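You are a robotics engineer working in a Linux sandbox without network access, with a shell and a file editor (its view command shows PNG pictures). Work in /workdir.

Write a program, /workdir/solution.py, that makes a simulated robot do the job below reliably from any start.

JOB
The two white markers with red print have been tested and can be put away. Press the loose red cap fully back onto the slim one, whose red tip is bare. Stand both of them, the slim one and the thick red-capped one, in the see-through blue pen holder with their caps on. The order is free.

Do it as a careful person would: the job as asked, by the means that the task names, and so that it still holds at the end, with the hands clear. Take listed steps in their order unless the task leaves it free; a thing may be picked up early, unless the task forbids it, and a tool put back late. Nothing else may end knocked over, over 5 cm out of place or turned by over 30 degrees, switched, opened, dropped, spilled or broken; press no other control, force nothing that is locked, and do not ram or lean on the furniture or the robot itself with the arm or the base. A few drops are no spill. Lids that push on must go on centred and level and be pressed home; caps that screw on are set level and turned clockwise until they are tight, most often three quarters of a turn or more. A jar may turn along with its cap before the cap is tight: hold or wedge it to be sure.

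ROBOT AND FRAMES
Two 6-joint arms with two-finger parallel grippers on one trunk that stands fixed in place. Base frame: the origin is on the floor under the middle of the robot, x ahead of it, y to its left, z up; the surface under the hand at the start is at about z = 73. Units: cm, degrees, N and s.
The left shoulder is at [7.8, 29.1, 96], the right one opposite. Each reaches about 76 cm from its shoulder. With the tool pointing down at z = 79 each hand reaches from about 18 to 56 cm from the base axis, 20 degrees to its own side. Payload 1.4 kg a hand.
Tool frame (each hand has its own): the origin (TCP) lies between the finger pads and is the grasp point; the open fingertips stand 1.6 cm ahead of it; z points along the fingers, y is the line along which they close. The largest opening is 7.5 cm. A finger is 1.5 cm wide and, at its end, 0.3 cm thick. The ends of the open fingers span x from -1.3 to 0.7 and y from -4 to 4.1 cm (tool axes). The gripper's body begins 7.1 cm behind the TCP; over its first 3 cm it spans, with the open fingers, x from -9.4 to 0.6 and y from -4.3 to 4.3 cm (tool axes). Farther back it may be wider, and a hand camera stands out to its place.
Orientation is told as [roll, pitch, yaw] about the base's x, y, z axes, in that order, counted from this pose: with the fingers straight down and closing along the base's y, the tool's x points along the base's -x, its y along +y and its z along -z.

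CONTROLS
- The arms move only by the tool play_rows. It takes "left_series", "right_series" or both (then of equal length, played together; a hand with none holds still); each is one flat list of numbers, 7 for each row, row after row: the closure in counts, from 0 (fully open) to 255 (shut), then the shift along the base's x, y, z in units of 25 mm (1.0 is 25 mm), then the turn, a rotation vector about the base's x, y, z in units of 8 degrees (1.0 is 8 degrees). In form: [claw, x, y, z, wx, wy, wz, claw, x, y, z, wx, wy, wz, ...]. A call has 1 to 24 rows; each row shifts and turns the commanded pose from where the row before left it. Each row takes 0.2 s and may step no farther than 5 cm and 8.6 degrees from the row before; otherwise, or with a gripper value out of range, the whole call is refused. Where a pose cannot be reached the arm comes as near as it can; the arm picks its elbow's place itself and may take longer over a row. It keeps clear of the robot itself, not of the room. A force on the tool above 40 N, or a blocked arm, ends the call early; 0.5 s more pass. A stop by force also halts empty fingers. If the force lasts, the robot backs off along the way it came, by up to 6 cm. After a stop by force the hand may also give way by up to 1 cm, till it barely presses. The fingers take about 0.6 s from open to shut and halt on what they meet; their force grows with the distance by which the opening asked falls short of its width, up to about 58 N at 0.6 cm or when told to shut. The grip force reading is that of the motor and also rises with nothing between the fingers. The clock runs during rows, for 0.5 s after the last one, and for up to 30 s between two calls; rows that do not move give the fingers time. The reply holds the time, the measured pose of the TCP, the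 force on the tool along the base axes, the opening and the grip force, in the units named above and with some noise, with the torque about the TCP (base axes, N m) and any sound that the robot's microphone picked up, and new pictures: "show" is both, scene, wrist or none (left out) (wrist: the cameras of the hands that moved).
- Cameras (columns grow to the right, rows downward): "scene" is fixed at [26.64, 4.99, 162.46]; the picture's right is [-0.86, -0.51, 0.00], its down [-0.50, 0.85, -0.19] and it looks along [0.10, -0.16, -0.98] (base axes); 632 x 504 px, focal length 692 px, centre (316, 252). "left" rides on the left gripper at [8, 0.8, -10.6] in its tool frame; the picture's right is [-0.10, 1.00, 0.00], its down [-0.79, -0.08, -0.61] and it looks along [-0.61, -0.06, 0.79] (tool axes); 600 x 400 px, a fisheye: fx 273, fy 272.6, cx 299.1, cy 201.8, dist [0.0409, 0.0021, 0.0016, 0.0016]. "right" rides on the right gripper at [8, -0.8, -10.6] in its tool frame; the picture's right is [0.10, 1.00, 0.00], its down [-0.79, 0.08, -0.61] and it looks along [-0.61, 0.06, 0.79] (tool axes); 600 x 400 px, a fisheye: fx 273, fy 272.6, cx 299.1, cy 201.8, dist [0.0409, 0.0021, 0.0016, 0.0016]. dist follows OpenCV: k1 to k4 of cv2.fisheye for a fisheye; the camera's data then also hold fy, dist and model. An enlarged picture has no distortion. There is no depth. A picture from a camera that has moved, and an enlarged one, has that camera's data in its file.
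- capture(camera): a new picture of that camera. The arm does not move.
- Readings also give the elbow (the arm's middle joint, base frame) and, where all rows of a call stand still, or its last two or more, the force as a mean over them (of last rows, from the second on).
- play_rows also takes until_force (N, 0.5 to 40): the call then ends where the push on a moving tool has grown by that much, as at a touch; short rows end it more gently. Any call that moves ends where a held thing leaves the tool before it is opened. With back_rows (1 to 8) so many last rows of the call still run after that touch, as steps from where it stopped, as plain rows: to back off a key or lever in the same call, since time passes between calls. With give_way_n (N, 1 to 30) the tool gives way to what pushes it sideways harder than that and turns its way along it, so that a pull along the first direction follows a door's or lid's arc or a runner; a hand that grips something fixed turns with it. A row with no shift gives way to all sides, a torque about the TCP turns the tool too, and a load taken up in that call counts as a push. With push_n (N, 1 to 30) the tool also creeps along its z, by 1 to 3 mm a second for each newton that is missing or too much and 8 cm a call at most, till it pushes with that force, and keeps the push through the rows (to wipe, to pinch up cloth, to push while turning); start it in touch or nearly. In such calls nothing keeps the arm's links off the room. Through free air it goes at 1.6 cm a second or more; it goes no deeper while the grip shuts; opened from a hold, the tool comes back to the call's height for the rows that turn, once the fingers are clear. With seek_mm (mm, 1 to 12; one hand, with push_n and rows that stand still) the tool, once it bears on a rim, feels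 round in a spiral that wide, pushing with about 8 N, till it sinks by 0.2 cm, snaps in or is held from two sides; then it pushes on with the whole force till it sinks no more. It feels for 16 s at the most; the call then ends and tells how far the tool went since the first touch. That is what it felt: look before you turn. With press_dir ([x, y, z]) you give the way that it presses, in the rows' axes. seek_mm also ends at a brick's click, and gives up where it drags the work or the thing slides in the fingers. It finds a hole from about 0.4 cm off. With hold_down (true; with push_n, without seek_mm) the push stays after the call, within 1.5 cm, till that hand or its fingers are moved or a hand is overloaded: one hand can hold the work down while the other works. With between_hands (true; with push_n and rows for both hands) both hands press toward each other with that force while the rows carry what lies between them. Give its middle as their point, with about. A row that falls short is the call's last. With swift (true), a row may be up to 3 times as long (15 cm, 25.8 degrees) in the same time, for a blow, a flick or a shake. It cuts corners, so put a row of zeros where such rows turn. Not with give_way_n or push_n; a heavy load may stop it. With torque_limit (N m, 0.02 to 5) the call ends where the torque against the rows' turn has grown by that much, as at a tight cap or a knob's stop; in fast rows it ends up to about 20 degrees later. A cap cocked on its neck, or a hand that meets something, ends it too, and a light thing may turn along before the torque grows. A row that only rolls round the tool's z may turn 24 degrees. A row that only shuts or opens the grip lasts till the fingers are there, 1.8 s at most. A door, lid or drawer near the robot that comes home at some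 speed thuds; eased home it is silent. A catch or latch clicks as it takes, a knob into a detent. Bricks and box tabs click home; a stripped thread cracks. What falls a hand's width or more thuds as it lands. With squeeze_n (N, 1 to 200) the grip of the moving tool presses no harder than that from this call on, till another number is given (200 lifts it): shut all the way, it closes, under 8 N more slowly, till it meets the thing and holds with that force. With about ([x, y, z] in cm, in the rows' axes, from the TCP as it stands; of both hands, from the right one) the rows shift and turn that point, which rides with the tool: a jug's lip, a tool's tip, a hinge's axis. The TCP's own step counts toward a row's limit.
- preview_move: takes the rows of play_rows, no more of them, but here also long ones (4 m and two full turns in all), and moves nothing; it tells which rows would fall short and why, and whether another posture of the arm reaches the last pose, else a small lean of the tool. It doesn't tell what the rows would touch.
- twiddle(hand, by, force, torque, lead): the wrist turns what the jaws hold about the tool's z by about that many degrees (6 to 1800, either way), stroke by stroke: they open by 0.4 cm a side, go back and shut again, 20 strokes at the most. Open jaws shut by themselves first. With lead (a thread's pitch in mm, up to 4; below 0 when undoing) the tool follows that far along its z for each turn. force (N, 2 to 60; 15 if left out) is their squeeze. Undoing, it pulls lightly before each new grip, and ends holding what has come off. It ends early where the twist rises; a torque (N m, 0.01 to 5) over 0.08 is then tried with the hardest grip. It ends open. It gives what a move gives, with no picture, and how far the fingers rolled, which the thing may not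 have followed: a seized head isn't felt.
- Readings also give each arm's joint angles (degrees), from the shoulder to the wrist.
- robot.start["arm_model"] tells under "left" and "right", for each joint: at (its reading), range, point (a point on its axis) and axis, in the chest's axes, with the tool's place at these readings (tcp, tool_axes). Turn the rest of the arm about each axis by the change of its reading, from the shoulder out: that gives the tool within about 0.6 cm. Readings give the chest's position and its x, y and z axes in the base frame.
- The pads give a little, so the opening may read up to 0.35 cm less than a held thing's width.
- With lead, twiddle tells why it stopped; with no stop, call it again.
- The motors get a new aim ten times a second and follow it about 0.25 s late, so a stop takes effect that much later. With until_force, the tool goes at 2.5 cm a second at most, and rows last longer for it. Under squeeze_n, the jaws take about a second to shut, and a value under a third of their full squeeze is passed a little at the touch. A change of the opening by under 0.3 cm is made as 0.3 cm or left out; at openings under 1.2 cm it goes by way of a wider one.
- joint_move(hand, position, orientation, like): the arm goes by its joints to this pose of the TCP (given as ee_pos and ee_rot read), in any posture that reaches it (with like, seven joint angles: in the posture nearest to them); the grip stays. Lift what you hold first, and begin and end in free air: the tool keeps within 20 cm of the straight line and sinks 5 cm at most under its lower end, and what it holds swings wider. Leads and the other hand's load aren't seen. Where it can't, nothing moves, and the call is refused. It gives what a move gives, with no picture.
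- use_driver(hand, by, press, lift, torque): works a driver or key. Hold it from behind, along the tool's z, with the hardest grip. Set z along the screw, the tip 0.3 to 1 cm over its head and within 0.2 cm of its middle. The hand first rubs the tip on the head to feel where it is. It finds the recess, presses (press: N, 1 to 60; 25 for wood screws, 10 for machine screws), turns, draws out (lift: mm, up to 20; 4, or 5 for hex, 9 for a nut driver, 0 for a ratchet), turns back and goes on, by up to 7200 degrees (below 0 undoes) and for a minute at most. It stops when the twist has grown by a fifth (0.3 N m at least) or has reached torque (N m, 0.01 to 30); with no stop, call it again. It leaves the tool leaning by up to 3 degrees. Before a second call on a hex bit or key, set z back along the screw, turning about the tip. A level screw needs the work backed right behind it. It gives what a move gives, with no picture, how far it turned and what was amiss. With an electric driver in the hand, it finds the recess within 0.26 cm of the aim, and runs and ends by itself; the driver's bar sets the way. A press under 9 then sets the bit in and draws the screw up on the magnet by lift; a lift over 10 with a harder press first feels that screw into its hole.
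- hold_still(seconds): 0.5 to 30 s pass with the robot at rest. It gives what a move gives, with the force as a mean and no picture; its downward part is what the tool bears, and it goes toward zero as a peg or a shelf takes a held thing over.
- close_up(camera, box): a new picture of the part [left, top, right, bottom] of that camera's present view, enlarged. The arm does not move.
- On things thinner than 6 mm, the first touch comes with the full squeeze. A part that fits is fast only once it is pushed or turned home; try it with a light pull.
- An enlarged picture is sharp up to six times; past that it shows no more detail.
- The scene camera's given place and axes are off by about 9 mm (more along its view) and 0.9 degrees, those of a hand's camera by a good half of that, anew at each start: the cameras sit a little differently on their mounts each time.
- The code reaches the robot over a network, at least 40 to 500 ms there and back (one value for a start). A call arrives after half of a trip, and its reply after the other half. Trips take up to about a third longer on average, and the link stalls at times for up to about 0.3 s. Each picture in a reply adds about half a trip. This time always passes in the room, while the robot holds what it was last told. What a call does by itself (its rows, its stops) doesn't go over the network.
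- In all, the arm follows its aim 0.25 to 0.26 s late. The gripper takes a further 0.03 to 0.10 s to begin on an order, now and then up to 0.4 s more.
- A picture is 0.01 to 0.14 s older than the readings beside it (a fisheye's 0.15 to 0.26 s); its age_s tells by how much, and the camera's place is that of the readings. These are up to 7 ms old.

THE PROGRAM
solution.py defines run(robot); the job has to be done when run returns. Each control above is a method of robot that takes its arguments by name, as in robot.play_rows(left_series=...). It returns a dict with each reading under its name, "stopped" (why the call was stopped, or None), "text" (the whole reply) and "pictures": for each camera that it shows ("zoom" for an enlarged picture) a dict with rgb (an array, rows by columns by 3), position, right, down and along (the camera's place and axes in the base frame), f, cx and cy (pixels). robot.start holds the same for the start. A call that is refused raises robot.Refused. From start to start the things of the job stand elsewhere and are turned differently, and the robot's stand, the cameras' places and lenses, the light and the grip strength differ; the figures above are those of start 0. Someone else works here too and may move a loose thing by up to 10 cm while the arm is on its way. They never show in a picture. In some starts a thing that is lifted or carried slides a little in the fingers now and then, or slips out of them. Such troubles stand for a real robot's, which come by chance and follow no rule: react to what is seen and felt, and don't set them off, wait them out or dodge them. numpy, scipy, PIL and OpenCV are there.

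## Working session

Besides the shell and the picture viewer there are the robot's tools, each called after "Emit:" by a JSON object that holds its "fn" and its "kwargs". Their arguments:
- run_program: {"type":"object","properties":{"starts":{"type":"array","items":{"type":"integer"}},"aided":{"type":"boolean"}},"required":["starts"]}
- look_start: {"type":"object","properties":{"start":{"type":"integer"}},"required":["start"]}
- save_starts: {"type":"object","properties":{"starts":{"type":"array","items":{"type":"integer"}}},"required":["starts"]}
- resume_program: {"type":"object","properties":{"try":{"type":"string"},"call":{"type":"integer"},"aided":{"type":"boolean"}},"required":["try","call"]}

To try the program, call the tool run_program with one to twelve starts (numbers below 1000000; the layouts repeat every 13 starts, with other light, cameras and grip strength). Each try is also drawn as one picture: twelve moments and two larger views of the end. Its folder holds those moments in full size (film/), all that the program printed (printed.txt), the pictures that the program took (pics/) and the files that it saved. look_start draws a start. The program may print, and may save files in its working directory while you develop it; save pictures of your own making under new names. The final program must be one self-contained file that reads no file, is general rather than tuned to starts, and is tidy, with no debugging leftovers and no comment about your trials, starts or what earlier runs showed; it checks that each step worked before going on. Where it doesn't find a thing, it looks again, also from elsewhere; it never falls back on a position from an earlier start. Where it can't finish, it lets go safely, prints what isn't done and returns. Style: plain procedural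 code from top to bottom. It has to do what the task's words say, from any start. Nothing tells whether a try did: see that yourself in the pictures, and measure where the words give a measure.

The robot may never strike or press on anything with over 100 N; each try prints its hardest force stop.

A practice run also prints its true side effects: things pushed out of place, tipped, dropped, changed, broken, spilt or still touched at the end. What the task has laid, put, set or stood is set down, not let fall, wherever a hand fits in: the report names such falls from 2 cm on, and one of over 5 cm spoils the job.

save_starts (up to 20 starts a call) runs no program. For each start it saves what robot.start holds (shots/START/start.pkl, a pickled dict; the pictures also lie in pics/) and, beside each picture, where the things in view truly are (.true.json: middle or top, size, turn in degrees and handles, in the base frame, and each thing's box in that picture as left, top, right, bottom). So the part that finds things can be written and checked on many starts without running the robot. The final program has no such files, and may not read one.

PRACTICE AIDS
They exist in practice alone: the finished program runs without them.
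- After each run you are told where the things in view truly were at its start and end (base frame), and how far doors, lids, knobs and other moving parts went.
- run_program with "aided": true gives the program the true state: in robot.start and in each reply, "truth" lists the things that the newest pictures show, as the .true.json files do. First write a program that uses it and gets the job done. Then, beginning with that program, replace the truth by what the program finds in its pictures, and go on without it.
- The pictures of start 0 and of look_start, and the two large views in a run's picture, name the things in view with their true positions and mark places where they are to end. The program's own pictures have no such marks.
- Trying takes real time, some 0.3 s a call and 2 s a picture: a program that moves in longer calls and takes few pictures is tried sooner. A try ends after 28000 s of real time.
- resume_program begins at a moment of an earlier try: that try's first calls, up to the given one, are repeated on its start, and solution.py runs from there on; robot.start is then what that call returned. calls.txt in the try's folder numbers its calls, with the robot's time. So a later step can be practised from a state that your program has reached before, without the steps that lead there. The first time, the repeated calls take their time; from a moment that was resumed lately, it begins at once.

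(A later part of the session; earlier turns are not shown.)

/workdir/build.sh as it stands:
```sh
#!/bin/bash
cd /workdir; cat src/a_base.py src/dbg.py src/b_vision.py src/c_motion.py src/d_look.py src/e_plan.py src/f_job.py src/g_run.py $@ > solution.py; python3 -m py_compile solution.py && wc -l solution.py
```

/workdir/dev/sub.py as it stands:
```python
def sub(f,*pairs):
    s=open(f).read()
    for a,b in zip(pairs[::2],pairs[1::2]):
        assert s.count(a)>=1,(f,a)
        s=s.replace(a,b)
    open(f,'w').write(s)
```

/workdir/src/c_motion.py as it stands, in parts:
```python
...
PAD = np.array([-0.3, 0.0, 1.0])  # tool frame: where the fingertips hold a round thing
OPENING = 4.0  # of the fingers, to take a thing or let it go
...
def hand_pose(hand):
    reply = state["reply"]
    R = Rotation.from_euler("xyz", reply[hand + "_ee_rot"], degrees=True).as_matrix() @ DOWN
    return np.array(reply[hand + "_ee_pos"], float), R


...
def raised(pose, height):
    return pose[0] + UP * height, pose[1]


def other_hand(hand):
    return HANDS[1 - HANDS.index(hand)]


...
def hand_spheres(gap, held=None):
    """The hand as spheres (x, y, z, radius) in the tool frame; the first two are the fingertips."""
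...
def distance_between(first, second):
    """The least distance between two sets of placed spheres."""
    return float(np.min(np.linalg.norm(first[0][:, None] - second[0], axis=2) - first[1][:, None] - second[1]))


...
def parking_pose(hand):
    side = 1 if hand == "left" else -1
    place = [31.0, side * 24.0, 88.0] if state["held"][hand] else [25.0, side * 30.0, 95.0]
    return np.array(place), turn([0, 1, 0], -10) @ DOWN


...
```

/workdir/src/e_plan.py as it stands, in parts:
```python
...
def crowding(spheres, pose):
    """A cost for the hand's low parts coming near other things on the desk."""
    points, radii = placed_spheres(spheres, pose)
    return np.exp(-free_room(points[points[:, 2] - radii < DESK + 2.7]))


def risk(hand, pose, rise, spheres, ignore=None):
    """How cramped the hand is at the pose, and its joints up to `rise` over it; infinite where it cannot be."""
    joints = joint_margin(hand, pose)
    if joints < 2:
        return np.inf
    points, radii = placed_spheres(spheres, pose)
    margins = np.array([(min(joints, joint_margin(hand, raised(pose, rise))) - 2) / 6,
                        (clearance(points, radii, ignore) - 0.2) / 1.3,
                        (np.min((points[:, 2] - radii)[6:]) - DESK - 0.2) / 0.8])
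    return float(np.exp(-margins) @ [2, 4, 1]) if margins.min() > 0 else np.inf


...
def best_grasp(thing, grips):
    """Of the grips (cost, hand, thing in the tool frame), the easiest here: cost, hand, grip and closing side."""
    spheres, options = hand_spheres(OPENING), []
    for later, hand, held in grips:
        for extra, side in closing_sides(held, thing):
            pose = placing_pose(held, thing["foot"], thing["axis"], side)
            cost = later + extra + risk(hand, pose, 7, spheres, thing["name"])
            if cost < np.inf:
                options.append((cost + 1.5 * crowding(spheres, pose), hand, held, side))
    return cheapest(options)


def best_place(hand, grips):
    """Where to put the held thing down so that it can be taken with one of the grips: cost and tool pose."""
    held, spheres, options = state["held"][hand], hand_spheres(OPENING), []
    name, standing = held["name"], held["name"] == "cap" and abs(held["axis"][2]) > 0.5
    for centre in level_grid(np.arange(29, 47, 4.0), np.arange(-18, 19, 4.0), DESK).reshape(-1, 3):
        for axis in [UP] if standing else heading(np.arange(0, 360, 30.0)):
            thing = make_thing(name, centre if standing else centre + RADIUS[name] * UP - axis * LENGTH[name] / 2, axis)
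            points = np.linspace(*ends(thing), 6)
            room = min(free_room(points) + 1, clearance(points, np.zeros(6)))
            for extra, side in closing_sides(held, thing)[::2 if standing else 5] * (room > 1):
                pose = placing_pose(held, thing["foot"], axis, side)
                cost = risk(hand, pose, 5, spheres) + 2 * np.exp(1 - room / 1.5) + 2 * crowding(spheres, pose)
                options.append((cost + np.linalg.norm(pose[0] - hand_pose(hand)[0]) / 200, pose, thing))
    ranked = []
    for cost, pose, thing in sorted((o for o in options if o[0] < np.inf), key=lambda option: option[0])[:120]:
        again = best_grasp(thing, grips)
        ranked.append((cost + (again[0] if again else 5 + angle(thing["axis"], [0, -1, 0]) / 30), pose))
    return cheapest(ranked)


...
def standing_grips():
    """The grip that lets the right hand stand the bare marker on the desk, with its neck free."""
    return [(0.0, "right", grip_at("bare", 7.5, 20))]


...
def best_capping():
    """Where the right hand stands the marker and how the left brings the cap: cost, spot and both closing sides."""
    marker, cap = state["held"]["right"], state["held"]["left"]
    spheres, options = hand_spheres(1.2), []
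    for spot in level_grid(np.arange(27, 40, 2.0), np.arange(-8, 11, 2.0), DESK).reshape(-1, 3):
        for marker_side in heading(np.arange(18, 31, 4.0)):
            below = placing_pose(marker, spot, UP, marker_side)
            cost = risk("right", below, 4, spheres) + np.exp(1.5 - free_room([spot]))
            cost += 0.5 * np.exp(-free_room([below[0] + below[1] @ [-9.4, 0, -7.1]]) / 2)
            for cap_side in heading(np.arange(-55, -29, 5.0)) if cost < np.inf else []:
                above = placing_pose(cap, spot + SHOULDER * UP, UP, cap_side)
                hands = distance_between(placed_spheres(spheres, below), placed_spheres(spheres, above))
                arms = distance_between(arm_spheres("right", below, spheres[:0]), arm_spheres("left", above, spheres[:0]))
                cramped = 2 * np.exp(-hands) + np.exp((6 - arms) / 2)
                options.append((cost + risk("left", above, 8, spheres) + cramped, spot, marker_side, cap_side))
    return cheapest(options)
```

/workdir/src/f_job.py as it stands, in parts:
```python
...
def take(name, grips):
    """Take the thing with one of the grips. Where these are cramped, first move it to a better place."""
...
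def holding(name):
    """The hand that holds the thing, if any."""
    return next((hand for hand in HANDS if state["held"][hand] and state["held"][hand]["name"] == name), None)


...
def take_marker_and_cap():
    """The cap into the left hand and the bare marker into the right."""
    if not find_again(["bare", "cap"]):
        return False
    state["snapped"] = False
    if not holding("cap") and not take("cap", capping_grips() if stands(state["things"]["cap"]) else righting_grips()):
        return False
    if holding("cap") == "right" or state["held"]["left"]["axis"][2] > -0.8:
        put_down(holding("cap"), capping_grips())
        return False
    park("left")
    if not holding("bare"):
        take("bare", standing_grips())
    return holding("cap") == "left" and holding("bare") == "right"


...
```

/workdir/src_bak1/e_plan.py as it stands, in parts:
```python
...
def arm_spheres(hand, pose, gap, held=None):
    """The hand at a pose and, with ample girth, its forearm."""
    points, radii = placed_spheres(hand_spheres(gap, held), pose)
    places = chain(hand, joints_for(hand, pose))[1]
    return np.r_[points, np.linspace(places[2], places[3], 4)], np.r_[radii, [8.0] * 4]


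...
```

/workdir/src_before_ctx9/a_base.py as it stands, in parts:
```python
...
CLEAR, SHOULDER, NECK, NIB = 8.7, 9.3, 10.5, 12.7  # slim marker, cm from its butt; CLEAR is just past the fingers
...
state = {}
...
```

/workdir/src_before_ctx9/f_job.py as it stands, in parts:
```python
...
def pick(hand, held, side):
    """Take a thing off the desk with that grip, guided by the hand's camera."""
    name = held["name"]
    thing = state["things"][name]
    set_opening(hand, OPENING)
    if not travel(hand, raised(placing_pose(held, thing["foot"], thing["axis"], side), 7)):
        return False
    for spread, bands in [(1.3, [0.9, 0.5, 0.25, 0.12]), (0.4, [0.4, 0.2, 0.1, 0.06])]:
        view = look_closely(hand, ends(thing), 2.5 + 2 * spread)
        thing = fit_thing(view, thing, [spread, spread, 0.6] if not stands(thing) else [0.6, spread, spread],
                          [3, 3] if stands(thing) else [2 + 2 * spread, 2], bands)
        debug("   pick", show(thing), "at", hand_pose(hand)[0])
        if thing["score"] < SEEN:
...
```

View /workdir/runs/028_start403/film.png

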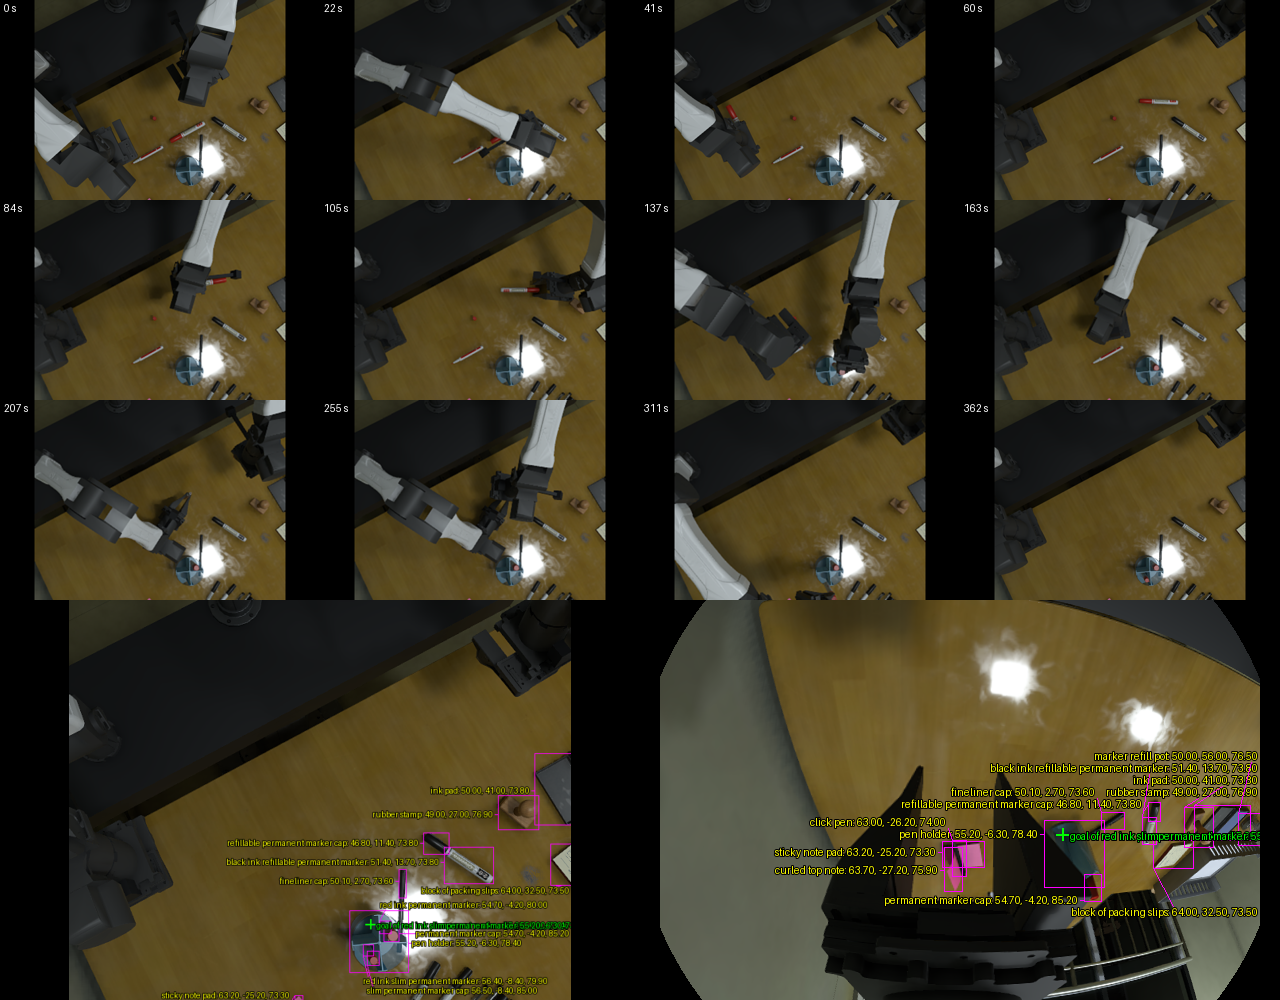

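```bash
cd /workdir && cat > dev/moves.py <<'EOF'
import re,glob,sys,numpy as np
for d in sorted(glob.glob('runs/0[12]*_start*')):
    try: L=open(d+'/log.txt').read().split('\n')
    except: continue
    if any('FAULT' in l for l in L): continue
    last={}; touched=set(); out=[]
    for l in L:
        m=re.search(r'\]    gap',l)
        t=re.search(r'\] (?:take|stage) (\w+)',l)
        if t: cur={'bare':'slim'}.get(t.group(1),t.group(1))
        if re.search(r'\]    (touch|off)',l) or m:
            touched.add(cur)
        if 'TRUTH' in l:
            for n,c in re.findall(r'(thick|slim|cap|holder) \[([^\]]*)\]',l):
                c=np.array([float(x) for x in c.split(',')])
                if n in last and n not in touched and np.linalg.norm(c-last[n])>1.0 and (n!='cap' or 'thick' in l): out.append((l.split()[0],n,last[n].tolist(),c.tolist()))
                last[n]=c
    low=[l.split()[0]+re.search(r'score [\d.]+',l).group(0) for l in L if '   pick ' in l and float(re.search(r'score ([\d.]+)',l).group(1))<0.5]
    if out or low: print(d,out[:3],low[:3])
EOF
python3 dev/moves.py | cut -c1-260
```

```text
runs/021_start200 [('[224|178]', 'holder', [60.0, -8.1, 78.4], [61.8, -7.9, 78.4])] []
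runs/024_start403 [('[242|203]', 'holder', [55.3, -6.3, 78.4], [60.1, -1.4, 78.4])] []
```

```bash
cd /workdir && cat > /tmp/p.py <<'EOF'
exec(open('dev/sub.py').read())
sub('src/e_plan.py',
'''def risk(hand, pose, rise, spheres, ignore=None):''',
'''def nearness(hand, pose, spheres):
    """A cost for the arm coming near the other one where that is parked."""
    other = other_hand(hand)
    parked = arm_spheres(other, parking_pose(other), hand_spheres(OPENING, state["held"][other]))
    return np.exp((5 - distance_between(arm_spheres(hand, raised(pose, 6), spheres), parked)) / 1.5)


def risk(hand, pose, rise, spheres, ignore=None):''',
'''cost + 1.5 * crowding(spheres, pose), hand''','''cost + 1.5 * crowding(spheres, pose) + nearness(hand, pose, spheres), hand''',
'''                options.append((cost + np.linalg.norm(pose[0] - hand_pose(hand)[0]) / 200, pose, thing))
''','''                cost += nearness(hand, pose, spheres) + np.linalg.norm(pose[0] - hand_pose(hand)[0]) / 200
                options.append((cost, pose, thing))
''',
'''    spheres, options = hand_spheres(1.2), []
''','''    if (PAD - marker["foot"]) @ marker["axis"] > SHOULDER - 1.2:  # the fingers are where the cap has to go
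        return None
    spheres, options = hand_spheres(1.2), []
''',
'''    name, standing = held["name"], held["name"] == "cap" and abs(held["axis"][2]) > 0.5
''','''    name = held["name"]
    standing = name == "cap" and abs(held["axis"][2]) > 0.5
''')
sub('src/f_job.py',
'''    if not holding("bare"):
        take("bare", standing_grips())
    return holding("cap") == "left" and holding("bare") == "right"
''','''    return holding("cap") and (holding("bare") or take("bare", standing_grips()))
''')
EOF
python3 /tmp/p.py && ./build.sh && time python3 dev/plan2.py 0 3 11 2>&1 | sed 's/  */ /g; s/ score 1.00//' | grep -v "direct\|move" | cut -c1-200; sed -n '/^def take_marker_and_cap/,/^def stand_marker/p' src/f_job.py
```

```text
1717 solution.py
== 0 45.0 -16.6 [55.2 -6.3 83.9]
 STAGE place 0.82 thick mid [41. 6. 73.85] axis [-0.87 -0.5 -0. ] 0.37 left ax [-0.91 0. -0.41] side [ 0.5 -0.87 0. ] margin 25 clear 3.9
 ins 1.86 [ 0.92 -2.28 0. ] head -50 margin 31 50 look 4.15 1.5s
 capping 1.46 [35. 4. 73.] 22 -35 margins 17 16 arms 7.7 hands 1.8
 slim place 0.59 slim mid [41. 6. 73.65] axis [-0.87 -0.5 -0. ] left ax [-0.96 0. -0.28] side [ 0.5 -0.87 0. ] margin 22 clear 6.1
 ins 1.82 [-0.7 2.36 0. ] head -70 margin 40 44 look 3.63 3.8s
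== 3 40.0 -11.6 [50.2 -4.5 83.9]
 STAGE place 0.79 thick mid [ 29. -14. 73.85] axis [ 0.5 -0.87 -0. ] 0.26 right ax [-0.91 0. -0.41] side [0.87 0.5 0. ] margin 43 clear 4.2
 ins 1.83 [-0.3 2.44 0. ] head 70 margin 44 44 look 4.10 1.5s
 capping 1.77 [31. 2. 73.] 22 -35 margins 17 21 arms 6.3 hands 1.8
 slim place 0.35 slim mid [ 33. -10. 73.65] axis [ 0.5 -0.87 -0. ] right ax [-0.91 0. -0.41] side [0.87 0.5 0. ] margin 41 clear 9.1
 ins 1.75 [ 0.06 -2.46 0. ] head 70 margin 38 38 look 3.78 3.7s
== 11 40.0 -16.6 [ 49.8 -11.6 83.9]
 STAGE place 0.37 thick mid [37. 18. 73.85] axis [0.5 0.87 0. ] 0.10 left ax [-0.91 0. -0.41] side [-0.87 0.5 0. ] margin 30 clear 17.6
 ins 1.84 [-0.06 -2.46 0. ] head -60 margin 35 54 look 4.36 1.5s
 STAGE place 0.42 bare mid [ 33. -14. 73.65] axis [ 0.5 -0.87 0. ] 0.13 right ax [ 0.94 0. -0.34] side [-0.87 -0.5 0. ] margin 22 clear 7.1
 capping 2.08 [31. 0. 73.] 18 -40 margins 14 18 arms 6.1 hands 1.9
 slim place 0.63 slim mid [41. 6. 73.65] axis [-0.87 -0.5 -0. ] left ax [-0.96 0. -0.28] side [ 0.5 -0.87 0. ] margin 22 clear 6.1
 ins 1.83 [-0.17 2.45 0. ] head -70 margin 48 52 look 3.66 4.2s
[33, 30, 12, 25] [26, 26]
def take_marker_and_cap():
    """The cap into the left hand and the bare marker into the right."""
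    if not find_again(["bare", "cap"]):
        return False
    state["snapped"] = False
    if not holding("cap") and not take("cap", capping_grips() if stands(state["things"]["cap"]) else righting_grips()):
        return False
    if holding("cap") == "right" or state["held"]["left"]["axis"][2] > -0.8:
        put_down(holding("cap"), capping_grips())
        return False
    park("left")
    return holding("cap") and (holding("bare") or take("bare", standing_grips()))


def stand_marker(spot, side):
real	0m12.337s
user	0m12.478s
sys	0m0.056s
```

Emit:
{"fn": "run_program", "kwargs": {"starts": [600,601,602,603,605,606,607,608,609,610,611,612]}}

```text
start 600: the program ran to its end; ended at 448 s after 294 calls; force stops 0; side effects: none; picture: runs/029_start600/film.png
truly, at the start (base frame, cm): red ink permanent marker middle [39.8, 10.4, 73.8], turned 179.0 degrees; pen holder top [48.6, -3.0, 73.4], turned 45.0 degrees; red ink slim permanent marker middle [40.0, -6.6, 73.6], turned 180.0 degrees; refillable permanent marker cap middle [41.8, 21.4, 73.8], turned 117.0 degrees; permanent marker cap middle [39.7, 5.3, 73.8], turned 179.0 degrees; pen holder middle [48.6, -3.0, 78.4], turned 45.0 degrees; slim permanent marker cap middle [29.9, 2.0, 75.1], turned 180.0 degrees; black ink refillable permanent marker middle [46.4, 23.7, 73.8], turned 117.0 degrees; fineliner middle [51.1, -8.6, 73.5], turned -106.0 degrees; curled top note middle [58.7, -17.2, 75.9], its own corners [[63.0, -16.7, 79.0], [54.7, -18.8, 79.0], [54.8, -19.6, 73.6], [63.2, -17.5, 73.6]], 36% lying open; fineliner cap middle [56.2, -10.0, 73.6], turned -106.0 degrees; click pen middle [58.0, -16.2, 74.0], turned 104.0 degrees; sticky note pad middle [58.2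, -15.2, 73.3], turned -166.0 degrees; rubber stamp middle [44.0, 37.0, 76.9], turned -160.0 degrees; slim permanent marker cap middle [60.9, 9.3, 73.7], turned 28.0 degrees; slim whiteboard marker cap middle [64.3, 13.5, 73.7], turned 20.0 degrees
truly, at the end (base frame, cm): red ink permanent marker middle [50.8, -0.9, 80.0], turned -39.0 degrees; pen holder top [48.6, -3.0, 73.4], turned 45.0 degrees; red ink slim permanent marker middle [47.3, -4.0, 79.9], turned -21.0 degrees; refillable permanent marker cap middle [41.8, 21.4, 73.8], turned 117.0 degrees; rubber stamp middle [44.0, 37.0, 76.9], turned -160.0 degrees; black ink refillable permanent marker middle [46.4, 23.7, 73.8], turned 117.0 degrees; slim permanent marker cap middle [47.3, -3.9, 85.0], turned 124.0 degrees; ink pad middle [45.0, 51.0, 73.8], turned 180.0 degrees; fineliner middle [51.1, -8.6, 73.5], turned -106.0 degrees; pen holder middle [48.6, -3.0, 78.4], turned 45.0 degrees; permanent marker cap middle [50.9, -0.9, 85.2], turned -39.0 degrees; curled top note middle [58.7, -17.2, 75.9], its own corners [[63.0, -16.7, 79.0], [54.7, -18.8, 79.0], [54.8, -19.6, 73.6], [63.2, -17.5, 73.6]], 36% lying open; click pen middle [58.0, -16.2, 74.0], turned 104.0 degrees; block of packing slips middle [59.0, 42.5, 73.5], turned -172.0 degrees; sticky note pad middle [58.2, -15.2, 73.3], turned -166.0 degrees; fineliner cap middle [56.2, -10.0, 73.6], turned -106.0 degrees
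truly, parts that move: click pen button slides from 0 (shut) to 8 (open) mm: -0 at the start, -0 to -0 on the way, -0 at the end

start 601: the program ran to its end; ended at 470 s after 303 calls; force stops 0; side effects: none; picture: runs/029_start601/film.png
truly, at the start (base frame, cm): red ink permanent marker middle [39.8, 5.4, 73.8], turned 179.0 degrees; red ink slim permanent marker middle [40.0, -11.6, 73.6], turned 180.0 degrees; refillable permanent marker cap middle [41.8, 16.4, 73.8], turned 117.0 degrees; slim permanent marker cap middle [29.9, -3.0, 75.1], turned 180.0 degrees; permanent marker cap middle [39.7, 0.3, 73.8], turned 179.0 degrees; black ink refillable permanent marker middle [46.4, 18.7, 73.8], turned 117.0 degrees; pen holder middle [50.2, -4.5, 78.4], turned 12.0 degrees; rubber stamp middle [44.0, 32.0, 76.9], turned -160.0 degrees; fineliner middle [49.3, -10.6, 73.5], turned -139.0 degrees; fineliner cap middle [52.8, -14.5, 73.6], turned -139.0 degrees; slim permanent marker cap middle [60.9, 4.3, 73.7], turned 28.0 degrees; slim whiteboard marker cap middle [64.3, 8.5, 73.7], turned 20.0 degrees; curled top note middle [58.7, -22.2, 75.9], its own corners [[63.0, -21.7, 79.0], [54.7, -23.8, 79.0], [54.8, -24.6, 73.6], [63.2, -22.5, 73.6]], 36% lying open; sticky note pad middle [58.2, -20.2, 73.3], turned -166.0 degrees; click pen middle [58.0, -21.2, 74.0], turned 104.0 degrees; black ink slim permanent marker middle [63.3, -0.2, 73.7], turned 28.0 degrees
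truly, at the end (base frame, cm): red ink permanent marker middle [50.2, -1.7, 80.0], turned 13.0 degrees; pen holder top [50.2, -4.5, 73.4], turned 12.0 degrees; red ink slim permanent marker middle [51.0, -6.8, 79.9], turned -65.0 degrees; rubber stamp middle [44.0, 32.0, 76.9], turned -160.0 degrees; refillable permanent marker cap middle [41.8, 16.4, 73.8], turned 117.0 degrees; black ink refillable permanent marker middle [46.4, 18.7, 73.8], turned 117.0 degrees; ink pad middle [45.0, 46.0, 73.8], turned 180.0 degrees; slim permanent marker cap middle [50.9, -6.7, 85.0], turned 132.0 degrees; fineliner middle [49.3, -10.6, 73.5], turned -139.0 degrees; fineliner cap middle [52.8, -14.5, 73.6], turned -139.0 degrees; permanent marker cap middle [50.2, -1.7, 85.2], turned 13.0 degrees; curled top note middle [58.7, -22.2, 75.9], its own corners [[63.0, -21.7, 79.0], [54.7, -23.8, 79.0], [54.8, -24.6, 73.6], [63.2, -22.5, 73.6]], 36% lying open; pen holder middle [50.2, -4.5, 78.4], turned 12.0 degrees; click pen middle [58.0, -21.2, 74.0], turned 104.0 degrees; sticky note pad middle [58.2, -20.2, 73.3], turned -166.0 degrees; block of packing slips middle [59.0, 37.5, 73.5], turned -172.0 degrees
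truly, parts that move: click pen button slides from 0 (shut) to 8 (open) mm: -0 at the start, -0 to -0 on the way, -0 at the end

start 602: the program ran to its end; ended at 289 s after 243 calls; force stops 0; side effects: none; picture: runs/029_start602/film.png
truly, at the start (base frame, cm): red ink permanent marker middle [49.8, 0.4, 73.8], turned 179.0 degrees; pen holder top [59.8, -9.7, 73.4], turned 158.0 degrees; red ink slim permanent marker middle [50.0, -16.6, 73.6], turned 180.0 degrees; slim permanent marker cap middle [39.9, -8.0, 75.1], turned 180.0 degrees; permanent marker cap middle [49.7, -4.7, 73.8], turned 179.0 degrees; pen holder middle [59.8, -9.7, 78.4], turned 158.0 degrees; refillable permanent marker cap middle [51.8, 11.4, 73.8], turned 117.0 degrees; curled top note middle [68.7, -27.2, 75.9], its own corners [[73.0, -26.7, 79.0], [64.6, -28.8, 79.0], [64.8, -29.6, 73.6], [73.2, -27.5, 73.6]], 36% lying open; rubber stamp middle [54.0, 27.0, 76.9], turned -160.0 degrees; fineliner middle [64.0, -5.2, 73.5], turned 7.0 degrees; black ink refillable permanent marker middle [56.4, 13.7, 73.8], turned 117.0 degrees; sticky note pad middle [68.2, -25.2, 73.3], turned -166.0 degrees; click pen middle [68.0, -26.2, 74.0], turned 104.0 degrees; fineliner cap middle [63.2, 0.0, 73.6], turned 7.0 degrees
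truly, at the end (base frame, cm): red ink permanent marker middle [61.7, -7.7, 80.0], turned -3.0 degrees; pen holder top [59.8, -9.7, 73.4], turned 158.0 degrees; red ink slim permanent marker middle [59.2, -11.9, 79.9], turned -114.0 degrees; rubber stamp middle [54.0, 27.0, 76.9], turned -160.0 degrees; refillable permanent marker cap middle [51.8, 11.4, 73.8], turned 117.0 degrees; ink pad middle [55.0, 41.0, 73.8], turned 180.0 degrees; slim permanent marker cap middle [59.2, -12.0, 85.0], turned -45.0 degrees; black ink refillable permanent marker middle [56.4, 13.7, 73.8], turned 117.0 degrees; permanent marker cap middle [61.7, -7.7, 85.2], turned -3.0 degrees; pen holder middle [59.8, -9.7, 78.4], turned 158.0 degrees; marker refill pot middle [55.0, 56.0, 76.5], turned -120.0 degrees
truly, parts that move: click pen button slides from 0 (shut) to 8 (open) mm: -0 at the start, -0 to -0 on the way, -0 at the end

start 603: the program ran to its end; ended at 364 s after 270 calls; force stops 0; side effects: none; picture: runs/029_start603/film.png
truly, at the start (base frame, cm): red ink permanent marker middle [49.8, 0.4, 73.8], turned 179.0 degrees; pen holder top [60.0, -8.1, 73.4], turned 87.0 degrees; red ink slim permanent marker middle [50.0, -16.6, 73.6], turned 180.0 degrees; slim permanent marker cap middle [39.9, -8.0, 75.1], turned 180.0 degrees; refillable permanent marker cap middle [51.8, 11.4, 73.8], turned 117.0 degrees; permanent marker cap middle [49.7, -4.7, 73.8], turned 179.0 degrees; black ink refillable permanent marker middle [56.4, 13.7, 73.8], turned 117.0 degrees; rubber stamp middle [54.0, 27.0, 76.9], turned -160.0 degrees; pen holder middle [60.0, -8.1, 78.4], turned 87.0 degrees; fineliner middle [65.6, -10.6, 73.5], turned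 -64.0 degrees; curled top note middle [68.7, -27.2, 75.9], its own corners [[73.0, -26.7, 79.0], [64.6, -28.8, 79.0], [64.8, -29.6, 73.6], [73.2, -27.5, 73.6]], 36% lying open; sticky note pad middle [68.2, -25.2, 73.3], turned -166.0 degrees; click pen middle [68.0, -26.2, 74.0], turned 104.0 degrees; slim permanent marker cap middle [70.9, -0.7, 73.7], turned 28.0 degrees
truly, at the end (base frame, cm): red ink permanent marker middle [61.2, -5.8, 80.0], turned 29.0 degrees; pen holder top [60.0, -8.1, 73.4], turned 87.0 degrees; red ink slim permanent marker middle [60.1, -10.6, 79.9], turned -13.0 degrees; rubber stamp middle [54.0, 27.0, 76.9], turned -160.0 degrees; refillable permanent marker cap middle [51.8, 11.4, 73.8], turned 117.0 degrees; ink pad middle [55.0, 41.0, 73.8], turned 180.0 degrees; slim permanent marker cap middle [60.2, -10.6, 85.0], turned 5.0 degrees; black ink refillable permanent marker middle [56.4, 13.7, 73.8], turned 117.0 degrees; marker refill pot middle [55.0, 56.0, 76.5], turned -120.0 degrees; permanent marker cap middle [61.3, -5.8, 85.2], turned 29.0 degrees; pen holder middle [60.0, -8.1, 78.4], turned 87.0 degrees
truly, parts that move: click pen button slides from 0 (shut) to 8 (open) mm: -0 at the start, -0 to -0 on the way, -0 at the end

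start 605: the program ran to its end; ended at 343 s after 298 calls; force stops 0; side effects: pen holder was pushed out of place; picture: runs/029_start605/film.png
truly, at the start (base frame, cm): red ink permanent marker middle [44.8, 10.4, 73.8], turned 179.0 degrees; pen holder top [56.1, -1.5, 73.4], turned 82.0 degrees; red ink slim permanent marker middle [45.0, -6.6, 73.6], turned 180.0 degrees; slim permanent marker cap middle [34.9, 2.0, 75.1], turned 180.0 degrees; permanent marker cap middle [44.7, 5.3, 73.8], turned 179.0 degrees; pen holder middle [56.1, -1.5, 78.4], turned 82.0 degrees; refillable permanent marker cap middle [46.8, 21.4, 73.8], turned 117.0 degrees; black ink refillable permanent marker middle [51.4, 23.7, 73.8], turned 117.0 degrees; fineliner middle [61.5, -4.4, 73.5], turned -68.0 degrees; curled top note middle [63.7, -17.2, 75.9], its own corners [[68.0, -16.7, 79.0], [59.7, -18.8, 79.0], [59.8, -19.6, 73.6], [68.2, -17.5, 73.6]], 36% lying open; rubber stamp middle [49.0, 37.0, 76.9], turned -160.0 degrees; sticky note pad middle [63.2, -15.2, 73.3], turned -166.0 degrees; click pen middle [63.0, -16.2, 74.0], turned 104.0 degrees; slim permanent marker cap middle [65.9, 9.3, 73.7], turned 28.0 degrees; black ink slim permanent marker middle [68.3, 4.8, 73.7], turned 28.0 degrees
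truly, at the end (base frame, cm): red ink permanent marker middle [52.9, 0.4, 80.0], turned 125.0 degrees; pen holder top [52.5, 3.2, 73.4], turned 96.0 degrees; red ink slim permanent marker middle [58.8, -4.1, 74.3], turned -167.0 degrees; refillable permanent marker cap middle [46.8, 21.4, 73.8], turned 117.0 degrees; rubber stamp middle [49.0, 37.0, 76.9], turned -160.0 degrees; black ink refillable permanent marker middle [51.4, 23.7, 73.8], turned 117.0 degrees; ink pad middle [50.0, 51.0, 73.8], turned 180.0 degrees; permanent marker cap middle [52.8, 0.4, 85.2], turned 125.0 degrees; pen holder middle [52.5, 3.2, 78.4], turned 96.0 degrees; curled top note middle [63.7, -17.2, 75.9], its own corners [[68.0, -16.7, 79.0], [59.7, -18.8, 79.0], [59.8, -19.6, 73.6], [68.2, -17.5, 73.6]], 36% lying open
truly, parts that move: click pen button slides from 0 (shut) to 8 (open) mm: -0 at the start, -0 to -0 on the way, -0 at the end
Not done: the slim marker does not stand in the holder.

start 606: the program ran to its end; ended at 352 s after 303 calls; force stops 0; side effects: none; picture: runs/029_start606/film.png
truly, at the start (base frame, cm): red ink permanent marker middle [44.8, 0.4, 73.8], turned 179.0 degrees; pen holder top [53.9, -10.3, 73.4], turned -23.0 degrees; red ink slim permanent marker middle [45.0, -16.6, 73.6], turned 180.0 degrees; slim permanent marker cap middle [34.9, -8.0, 75.1], turned 180.0 degrees; refillable permanent marker cap middle [46.8, 11.4, 73.8], turned 117.0 degrees; permanent marker cap middle [44.7, -4.7, 73.8], turned 179.0 degrees; black ink refillable permanent marker middle [51.4, 13.7, 73.8], turned 117.0 degrees; rubber stamp middle [49.0, 27.0, 76.9], turned -160.0 degrees; fineliner cap middle [50.3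, -20.0, 73.6], turned -174.0 degrees; fineliner middle [49.7, -14.8, 73.5], turned -174.0 degrees; pen holder middle [53.9, -10.3, 78.4], turned -23.0 degrees; curled top note middle [63.7, -27.2, 75.9], its own corners [[68.0, -26.7, 79.0], [59.6, -28.8, 79.0], [59.8, -29.6, 73.6], [68.2, -27.5, 73.6]], 36% lying open; slim permanent marker cap middle [65.9, -0.7, 73.7], turned 28.0 degrees; click pen middle [63.0, -26.2, 74.0], turned 104.0 degrees; sticky note pad middle [63.2, -25.2, 73.3], turned -166.0 degrees; slim whiteboard marker cap middle [69.3, 3.5, 73.7], turned 20.0 degrees
truly, at the end (base frame, cm): red ink permanent marker middle [52.0, -9.1, 80.0], turned -60.0 degrees; pen holder top [53.9, -10.3, 73.4], turned -23.0 degrees; red ink slim permanent marker middle [56.6, -11.6, 79.9], turned -15.0 degrees; rubber stamp middle [50.2, 28.2, 76.9], turned -158.0 degrees; fineliner cap middle [50.3, -20.0, 73.6], turned -174.0 degrees; ink pad middle [50.0, 41.0, 73.8], turned 180.0 degrees; refillable permanent marker cap middle [46.8, 11.4, 73.8], turned 117.0 degrees; permanent marker cap middle [52.1, -9.2, 85.2], turned -60.0 degrees; fineliner middle [49.7, -14.8, 73.5], turned -174.0 degrees; slim permanent marker cap middle [56.6, -11.5, 85.0], turned 145.0 degrees; black ink refillable permanent marker middle [51.4, 13.7, 73.8], turned 117.0 degrees; pen holder middle [53.9, -10.3, 78.4], turned -23.0 degrees; marker refill pot middle [50.0, 56.0, 76.5], turned -120.0 degrees; curled top note middle [63.7, -27.2, 75.9], its own corners [[68.0, -26.7, 79.0], [59.6, -28.8, 79.0], [59.8, -29.6, 73.6], [68.2, -27.5, 73.6]], 36% lying open; click pen middle [63.0, -26.2, 74.0], turned 104.0 degrees; sticky note pad middle [63.2, -25.2, 73.3], turned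 -166.0 degrees
truly, parts that move: click pen button slides from 0 (shut) to 8 (open) mm: -0 at the start, -0 to -0 on the way, -0 at the end

start 607: the program ran to its end; ended at 574 s after 468 calls; force stops 0; side effects: marker red/cap was dropped, not set down; picture: runs/029_start607/film.png
truly, at the start (base frame, cm): red ink permanent marker middle [44.8, 5.4, 73.8], turned 179.0 degrees; pen holder top [56.0, -3.9, 73.4], turned 9.0 degrees; red ink slim permanent marker middle [45.0, -11.6, 73.6], turned 180.0 degrees; slim permanent marker cap middle [34.9, -3.0, 75.1], turned 180.0 degrees; permanent marker cap middle [44.7, 0.3, 73.8], turned 179.0 degrees; refillable permanent marker cap middle [46.8, 16.4, 73.8], turned 117.0 degrees; fineliner middle [54.8, -9.9, 73.5], turned -142.0 degrees; pen holder middle [56.0, -3.9, 78.4], turned 9.0 degrees; fineliner cap middle [58.1, -14.0, 73.6], turned -141.0 degrees; black ink refillable permanent marker middle [51.4, 18.7, 73.8], turned 117.0 degrees; curled top note middle [63.7, -22.2, 75.9], its own corners [[68.0, -21.7, 79.0], [59.7, -23.8, 79.0], [59.8, -24.6, 73.6], [68.2, -22.5, 73.6]], 36% lying open; rubber stamp middle [49.0, 32.0, 76.9], turned -160.0 degrees; sticky note pad middle [63.2, -20.2, 73.3], turned -166.0 degrees; click pen middle [63.0, -21.2, 74.0], turned 104.0 degrees; click pen button middle [69.4, -19.7, 74.0], slid to -0.0 (shut 0.0, open 0.8); black ink slim permanent marker middle [68.3, -0.2, 73.7], turned 28.0 degrees
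truly, at the end (base frame, cm): red ink permanent marker middle [56.7, -6.0, 80.0], turned 17.0 degrees; pen holder top [56.0, -3.9, 73.4], turned 9.0 degrees; red ink slim permanent marker middle [56.2, -1.4, 79.9], turned 16.0 degrees; rubber stamp middle [49.0, 32.0, 76.9], turned -160.0 degrees; refillable permanent marker cap middle [46.8, 16.4, 73.8], turned 117.0 degrees; black ink refillable permanent marker middle [51.4, 18.7, 73.8], turned 117.0 degrees; ink pad middle [50.0, 46.0, 73.8], turned 180.0 degrees; permanent marker cap middle [56.7, -6.0, 85.2], turned 17.0 degrees; fineliner middle [54.8, -9.9, 73.5], turned -142.0 degrees; fineliner cap middle [58.1, -14.0, 73.6], turned -141.0 degrees; slim permanent marker cap middle [56.2, -1.4, 85.0], turned 150.0 degrees; curled top note middle [63.7, -22.2, 75.9], its own corners [[68.0, -21.7, 79.0], [59.7, -23.8, 79.0], [59.8, -24.6, 73.6], [68.2, -22.5, 73.6]], 36% lying open; pen holder middle [56.0, -3.9, 78.4], turned 9.0 degrees; marker refill pot middle [50.0, 61.0, 76.5], turned -120.0 degrees; click pen middle [63.0, -21.2, 74.0], turned 104.0 degrees; block of packing slips middle [64.0, 37.5, 73.5], turned -172.0 degrees
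truly, parts that move: click pen button slides from 0 (shut) to 8 (open) mm: -0 at the start, -0 to -0 on the way, -0 at the end

start 608: the program ran to its end; ended at 336 s after 284 calls; force stops 0; side effects: none; picture: runs/029_start608/film.png
truly, at the start (base frame, cm): red ink permanent marker middle [44.8, 0.4, 73.8], turned 179.0 degrees; pen holder top [54.2, -9.3, 73.4], turned -69.0 degrees; red ink slim permanent marker middle [49.0, -17.3, 73.6], turned 172.0 degrees; fineliner cap middle [44.8, -13.4, 73.6], turned -39.0 degrees; marker refill pot middle [50.0, 56.0, 76.5], turned -120.0 degrees; ink pad middle [50.0, 41.0, 73.8], turned 180.0 degrees; slim permanent marker cap middle [34.9, -8.0, 75.1], turned 180.0 degrees; pen holder middle [54.2, -9.3, 78.4], turned -69.0 degrees; fineliner middle [48.1, -9.4, 73.5], turned -39.0 degrees; permanent marker cap middle [44.7, -4.7, 73.8], turned 179.0 degrees; rubber stamp middle [49.0, 27.0, 76.9], turned -160.0 degrees; mesh pen pot middle [50.5, 69.0, 77.9], turned 180.0 degrees; curled top note middle [63.7, -27.2, 75.9], its own corners [[68.0, -26.7, 79.0], [59.6, -28.8, 79.0], [59.8, -29.6, 73.6], [68.2, -27.5, 73.6]], 36% lying open; click pen middle [63.0, -26.2, 74.0], turned 104.0 degrees; sticky note pad middle [63.2, -25.2, 73.3], turned -166.0 degrees; block of packing slips middle [64.0, 32.5, 73.5], turned -172.0 degrees
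truly, at the end (base frame, cm): red ink permanent marker middle [57.2, -7.9, 80.0], turned -18.0 degrees; pen holder top [54.5, -9.1, 73.4], turned -69.0 degrees; red ink slim permanent marker middle [52.5, -9.3, 79.9], turned 14.0 degrees; rubber stamp middle [49.0, 27.0, 76.9], turned -160.0 degrees; fineliner cap middle [44.8, -13.4, 73.6], turned -39.0 degrees; ink pad middle [50.0, 41.0, 73.8], turned 180.0 degrees; refillable permanent marker cap middle [46.8, 11.4, 73.8], turned 117.0 degrees; slim permanent marker cap middle [52.5, -9.2, 85.0], turned 143.0 degrees; black ink refillable permanent marker middle [51.4, 13.7, 73.8], turned 117.0 degrees; fineliner middle [48.1, -9.4, 73.5], turned -39.0 degrees; pen holder middle [54.5, -9.1, 78.4], turned -69.0 degrees; permanent marker cap middle [57.2, -7.9, 85.2], turned -18.0 degrees; marker refill pot middle [50.0, 56.0, 76.5], turned -120.0 degrees; curled top note middle [63.7, -27.2, 75.9], its own corners [[68.0, -26.7, 79.0], [59.6, -28.8, 79.0], [59.8, -29.6, 73.6], [68.2, -27.5, 73.6]], 36% lying open; click pen middle [63.0, -26.2, 74.0], turned 104.0 degrees; sticky note pad middle [63.2, -25.2, 73.3], turned -166.0 degrees
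truly, parts that move: click pen button slides from 0 (shut) to 8 (open) mm: -0 at the start, -0 to -0 on the way, -0 at the end

start 609: the program ran to its end; ended at 508 s after 403 calls; force stops 0; side effects: none; picture: runs/029_start609/film.png
truly, at the start (base frame, cm): red ink permanent marker middle [39.8, 0.4, 73.8], turned 179.0 degrees; pen holder top [49.8, -11.6, 73.4], turned 9.0 degrees; red ink slim permanent marker middle [40.0, -16.6, 73.6], turned 180.0 degrees; fineliner cap middle [47.4, -23.4, 73.5], turned 12.0 degrees; fineliner middle [46.3, -18.3, 73.5], turned 12.0 degrees; curled top note middle [58.7, -27.2, 75.9], its own corners [[63.0, -26.7, 79.0], [54.7, -28.8, 79.0], [54.8, -29.6, 73.6], [63.2, -27.5, 73.6]], 36% lying open; pen holder middle [49.8, -11.6, 78.4], turned 9.0 degrees; click pen middle [58.0, -26.2, 74.0], turned 104.0 degrees; sticky note pad middle [58.2, -25.2, 73.3], turned -166.0 degrees; ink pad middle [45.0, 41.0, 73.8], turned 180.0 degrees; slim permanent marker cap middle [29.9, -8.0, 75.1], turned 180.0 degrees; rubber stamp middle [44.0, 27.0, 76.9], turned -160.0 degrees; marker refill pot middle [45.0, 56.0, 76.5], turned -120.0 degrees; permanent marker cap middle [39.7, -4.7, 73.8], turned 179.0 degrees; mesh pen pot middle [45.5, 69.0, 77.9], turned 180.0 degrees; block of packing slips middle [59.0, 32.5, 73.5], turned -172.0 degrees
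truly, at the end (base frame, cm): red ink permanent marker middle [48.2, -11.4, 80.0], turned -51.0 degrees; pen holder top [50.2, -11.6, 73.4], turned 8.0 degrees; red ink slim permanent marker middle [50.1, -8.7, 79.9], turned 5.0 degrees; rubber stamp middle [45.2, 26.9, 76.9], turned -156.0 degrees; permanent marker cap middle [48.2, -11.5, 85.2], turned -51.0 degrees; fineliner cap middle [47.4, -23.4, 73.5], turned 12.0 degrees; ink pad middle [45.0, 41.0, 73.8], turned 180.0 degrees; refillable permanent marker cap middle [41.8, 11.4, 73.8], turned 117.0 degrees; fineliner middle [46.3, -18.3, 73.5], turned 12.0 degrees; slim permanent marker cap middle [49.3, -8.0, 84.9], turned 151.0 degrees; black ink refillable permanent marker middle [46.4, 13.7, 73.8], turned 117.0 degrees; pen holder middle [50.2, -11.6, 78.4], turned 8.0 degrees; marker refill pot middle [45.0, 56.0, 76.5], turned -120.0 degrees; curled top note middle [58.7, -27.2, 75.9], its own corners [[63.0, -26.7, 79.0], [54.7, -28.8, 79.0], [54.8, -29.6, 73.6], [63.2, -27.5, 73.6]], 36% lying open; click pen middle [58.0, -26.2, 74.0], turned 104.0 degrees; sticky note pad middle [58.2, -25.2, 73.3], turned -166.0 degrees
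truly, parts that move: click pen button slides from 0 (shut) to 8 (open) mm: -0 at the start, -0 to -0 on the way, -0 at the end

start 610: the program ran to its end; ended at 330 s after 267 calls; force stops 0; side effects: none; picture: runs/029_start610/film.png
truly, at the start (base frame, cm): red ink permanent marker middle [49.8, 0.4, 73.8], turned 179.0 degrees; pen holder top [59.5, -10.8, 73.4], turned -28.0 degrees; red ink slim permanent marker middle [50.0, -16.6, 73.6], turned 180.0 degrees; slim permanent marker cap middle [39.9, -8.0, 75.1], turned 180.0 degrees; permanent marker cap middle [49.7, -4.7, 73.8], turned 179.0 degrees; ink pad middle [55.0, 41.0, 73.8], turned 180.0 degrees; rubber stamp middle [54.0, 27.0, 76.9], turned -160.0 degrees; fineliner middle [54.9, -14.9, 73.5], turned -179.0 degrees; marker refill pot middle [55.0, 56.0, 76.5], turned -120.0 degrees; fineliner cap middle [55.1, -20.2, 73.6], turned -178.0 degrees; pen holder middle [59.5, -10.8, 78.4], turned -28.0 degrees; mesh pen pot middle [55.5, 69.0, 77.9], turned 180.0 degrees; refillable permanent marker cap middle [51.8, 11.4, 73.8], turned 117.0 degrees
truly, at the end (base frame, cm): red ink permanent marker middle [61.3, -8.5, 80.0], turned 0.0 degrees; pen holder top [59.5, -10.8, 73.4], turned -28.0 degrees; red ink slim permanent marker middle [58.6, -12.8, 79.9], turned 1.0 degrees; rubber stamp middle [54.0, 27.0, 76.9], turned -160.0 degrees; fineliner cap middle [55.1, -20.2, 73.6], turned -178.0 degrees; refillable permanent marker cap middle [51.8, 11.4, 73.8], turned 117.0 degrees; slim permanent marker cap middle [58.7, -12.8, 85.0], turned 4.0 degrees; ink pad middle [55.0, 41.0, 73.8], turned 180.0 degrees; fineliner middle [54.9, -14.9, 73.5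], turned -179.0 degrees; black ink refillable permanent marker middle [56.4, 13.7, 73.8], turned 117.0 degrees; pen holder middle [59.5, -10.8, 78.4], turned -28.0 degrees; permanent marker cap middle [61.4, -8.5, 85.2], turned 0.0 degrees; marker refill pot middle [55.0, 56.0, 76.5], turned -120.0 degrees
truly, parts that move: click pen button slides from 0 (shut) to 8 (open) mm: -0 at the start, -0 to -0 on the way, -0 at the end

start 611: the program ran to its end; ended at 374 s after 273 calls; force stops 0; side effects: none; picture: runs/029_start611/film.png
truly, at the start (base frame, cm): red ink permanent marker middle [44.8, 0.4, 73.8], turned 179.0 degrees; pen holder top [55.2, -6.3, 73.4], turned -153.0 degrees; red ink slim permanent marker middle [45.0, -16.6, 73.6], turned 180.0 degrees; slim permanent marker cap middle [34.9, -8.0, 75.1], turned 180.0 degrees; permanent marker cap middle [44.7, -4.7, 73.8], turned 179.0 degrees; pen holder middle [55.2, -6.3, 78.4], turned -153.0 degrees; ink pad middle [50.0, 41.0, 73.8], turned 180.0 degrees; rubber stamp middle [49.0, 27.0, 76.9], turned -160.0 degrees; marker refill pot middle [50.0, 56.0, 76.5], turned -120.0 degrees; curled top note middle [63.7, -27.2, 75.9], its own corners [[68.0, -26.7, 79.0], [59.6, -28.8, 79.0], [59.8, -29.6, 73.6], [68.2, -27.5, 73.6]], 36% lying open; fineliner cap middle [50.1, 2.7, 73.6], turned 56.0 degrees; sticky note pad middle [63.2, -25.2, 73.3], turned -166.0 degrees; click pen middle [63.0, -26.2, 74.0], turned 104.0 degrees; fineliner middle [54.5, -0.2, 73.5], turned 56.0 degrees; refillable permanent marker cap middle [46.8, 11.4, 73.8], turned 117.0 degrees; mesh pen pot middle [50.5, 69.0, 77.9], turned 180.0 degrees
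truly, at the end (base frame, cm): red ink permanent marker middle [55.2, -4.2, 80.0], turned 25.0 degrees; pen holder top [55.4, -6.7, 73.4], turned -151.0 degrees; red ink slim permanent marker middle [57.1, -9.5, 79.9], turned 7.0 degrees; rubber stamp middle [49.0, 27.0, 76.9], turned -160.0 degrees; ink pad middle [50.0, 41.0, 73.8], turned 180.0 degrees; refillable permanent marker cap middle [46.8, 11.4, 73.8], turned 117.0 degrees; black ink refillable permanent marker middle [51.4, 13.7, 73.8], turned 117.0 degrees; slim permanent marker cap middle [57.2, -9.5, 85.0], turned -20.0 degrees; permanent marker cap middle [55.2, -4.2, 85.2], turned 25.0 degrees; marker refill pot middle [50.0, 56.0, 76.5], turned -120.0 degrees; pen holder middle [55.4, -6.7, 78.4], turned -151.0 degrees; fineliner cap middle [50.1, 2.7, 73.6], turned 56.0 degrees; curled top note middle [63.7, -27.2, 75.9], its own corners [[68.0, -26.7, 79.0], [59.6, -28.8, 79.0], [59.8, -29.6, 73.6], [68.2, -27.5, 73.6]], 36% lying open; click pen middle [63.0, -26.2, 74.0], turned 104.0 degrees; sticky note pad middle [63.2, -25.2, 73.3], turned -166.0 degrees; block of packing slips middle [64.0, 32.5, 73.5], turned -172.0 degrees
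truly, parts that move: click pen button slides from 0 (shut) to 8 (open) mm: -0 at the start, -0 to -0 on the way, -0 at the end

start 612: the program ran to its end; ended at 389 s after 285 calls; force stops 0; side effects: none; picture: runs/029_start612/film.png
truly, at the start (base frame, cm): red ink permanent marker middle [49.8, 10.4, 73.8], turned 179.0 degrees; pen holder top [58.8, -1.6, 73.4], turned 71.0 degrees; red ink slim permanent marker middle [50.0, -6.6, 73.6], turned 180.0 degrees; slim permanent marker cap middle [39.9, 2.0, 75.1], turned 180.0 degrees; refillable permanent marker cap middle [51.8, 21.4, 73.8], turned 117.0 degrees; permanent marker cap middle [49.7, 5.3, 73.8], turned 179.0 degrees; black ink refillable permanent marker middle [56.4, 23.7, 73.8], turned 117.0 degrees; rubber stamp middle [54.0, 37.0, 76.9], turned -160.0 degrees; pen holder middle [58.8, -1.6, 78.4], turned 71.0 degrees; fineliner middle [63.6, -5.5, 73.5], turned -79.0 degrees; slim permanent marker cap middle [70.9, 9.3, 73.7], turned 28.0 degrees; curled top note middle [68.7, -17.2, 75.9], its own corners [[73.0, -16.7, 79.0], [64.7, -18.8, 79.0], [64.8, -19.6, 73.6], [73.2, -17.5, 73.6]], 36% lying open; ink pad middle [55.0, 51.0, 73.8], turned 180.0 degrees; sticky note pad middle [68.2, -15.2, 73.3], turned -166.0 degrees; click pen middle [68.0, -16.2, 74.0], turned 104.0 degrees; slim whiteboard marker cap middle [74.3, 13.5, 73.7], turned 20.0 degrees
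truly, at the end (base frame, cm): red ink permanent marker middle [58.1, -4.0, 80.0], turned -114.0 degrees; red ink slim permanent marker middle [57.0, -0.6, 79.9], turned -99.0 degrees; refillable permanent marker cap middle [51.8, 21.4, 73.8], turned 117.0 degrees; rubber stamp middle [54.0, 37.0, 76.9], turned -160.0 degrees; black ink refillable permanent marker middle [56.4, 23.7, 73.8], turned 117.0 degrees; permanent marker cap middle [58.0, -4.0, 85.2], turned -114.0 degrees; ink pad middle [55.0, 51.0, 73.8], turned 180.0 degrees; slim permanent marker cap middle [57.0, -0.7, 85.0], turned -108.0 degrees
truly, parts that move: click pen button slides from 0 (shut) to 8 (open) mm: -0 at the start, -0 to -0 on the way, -0 at the end
```

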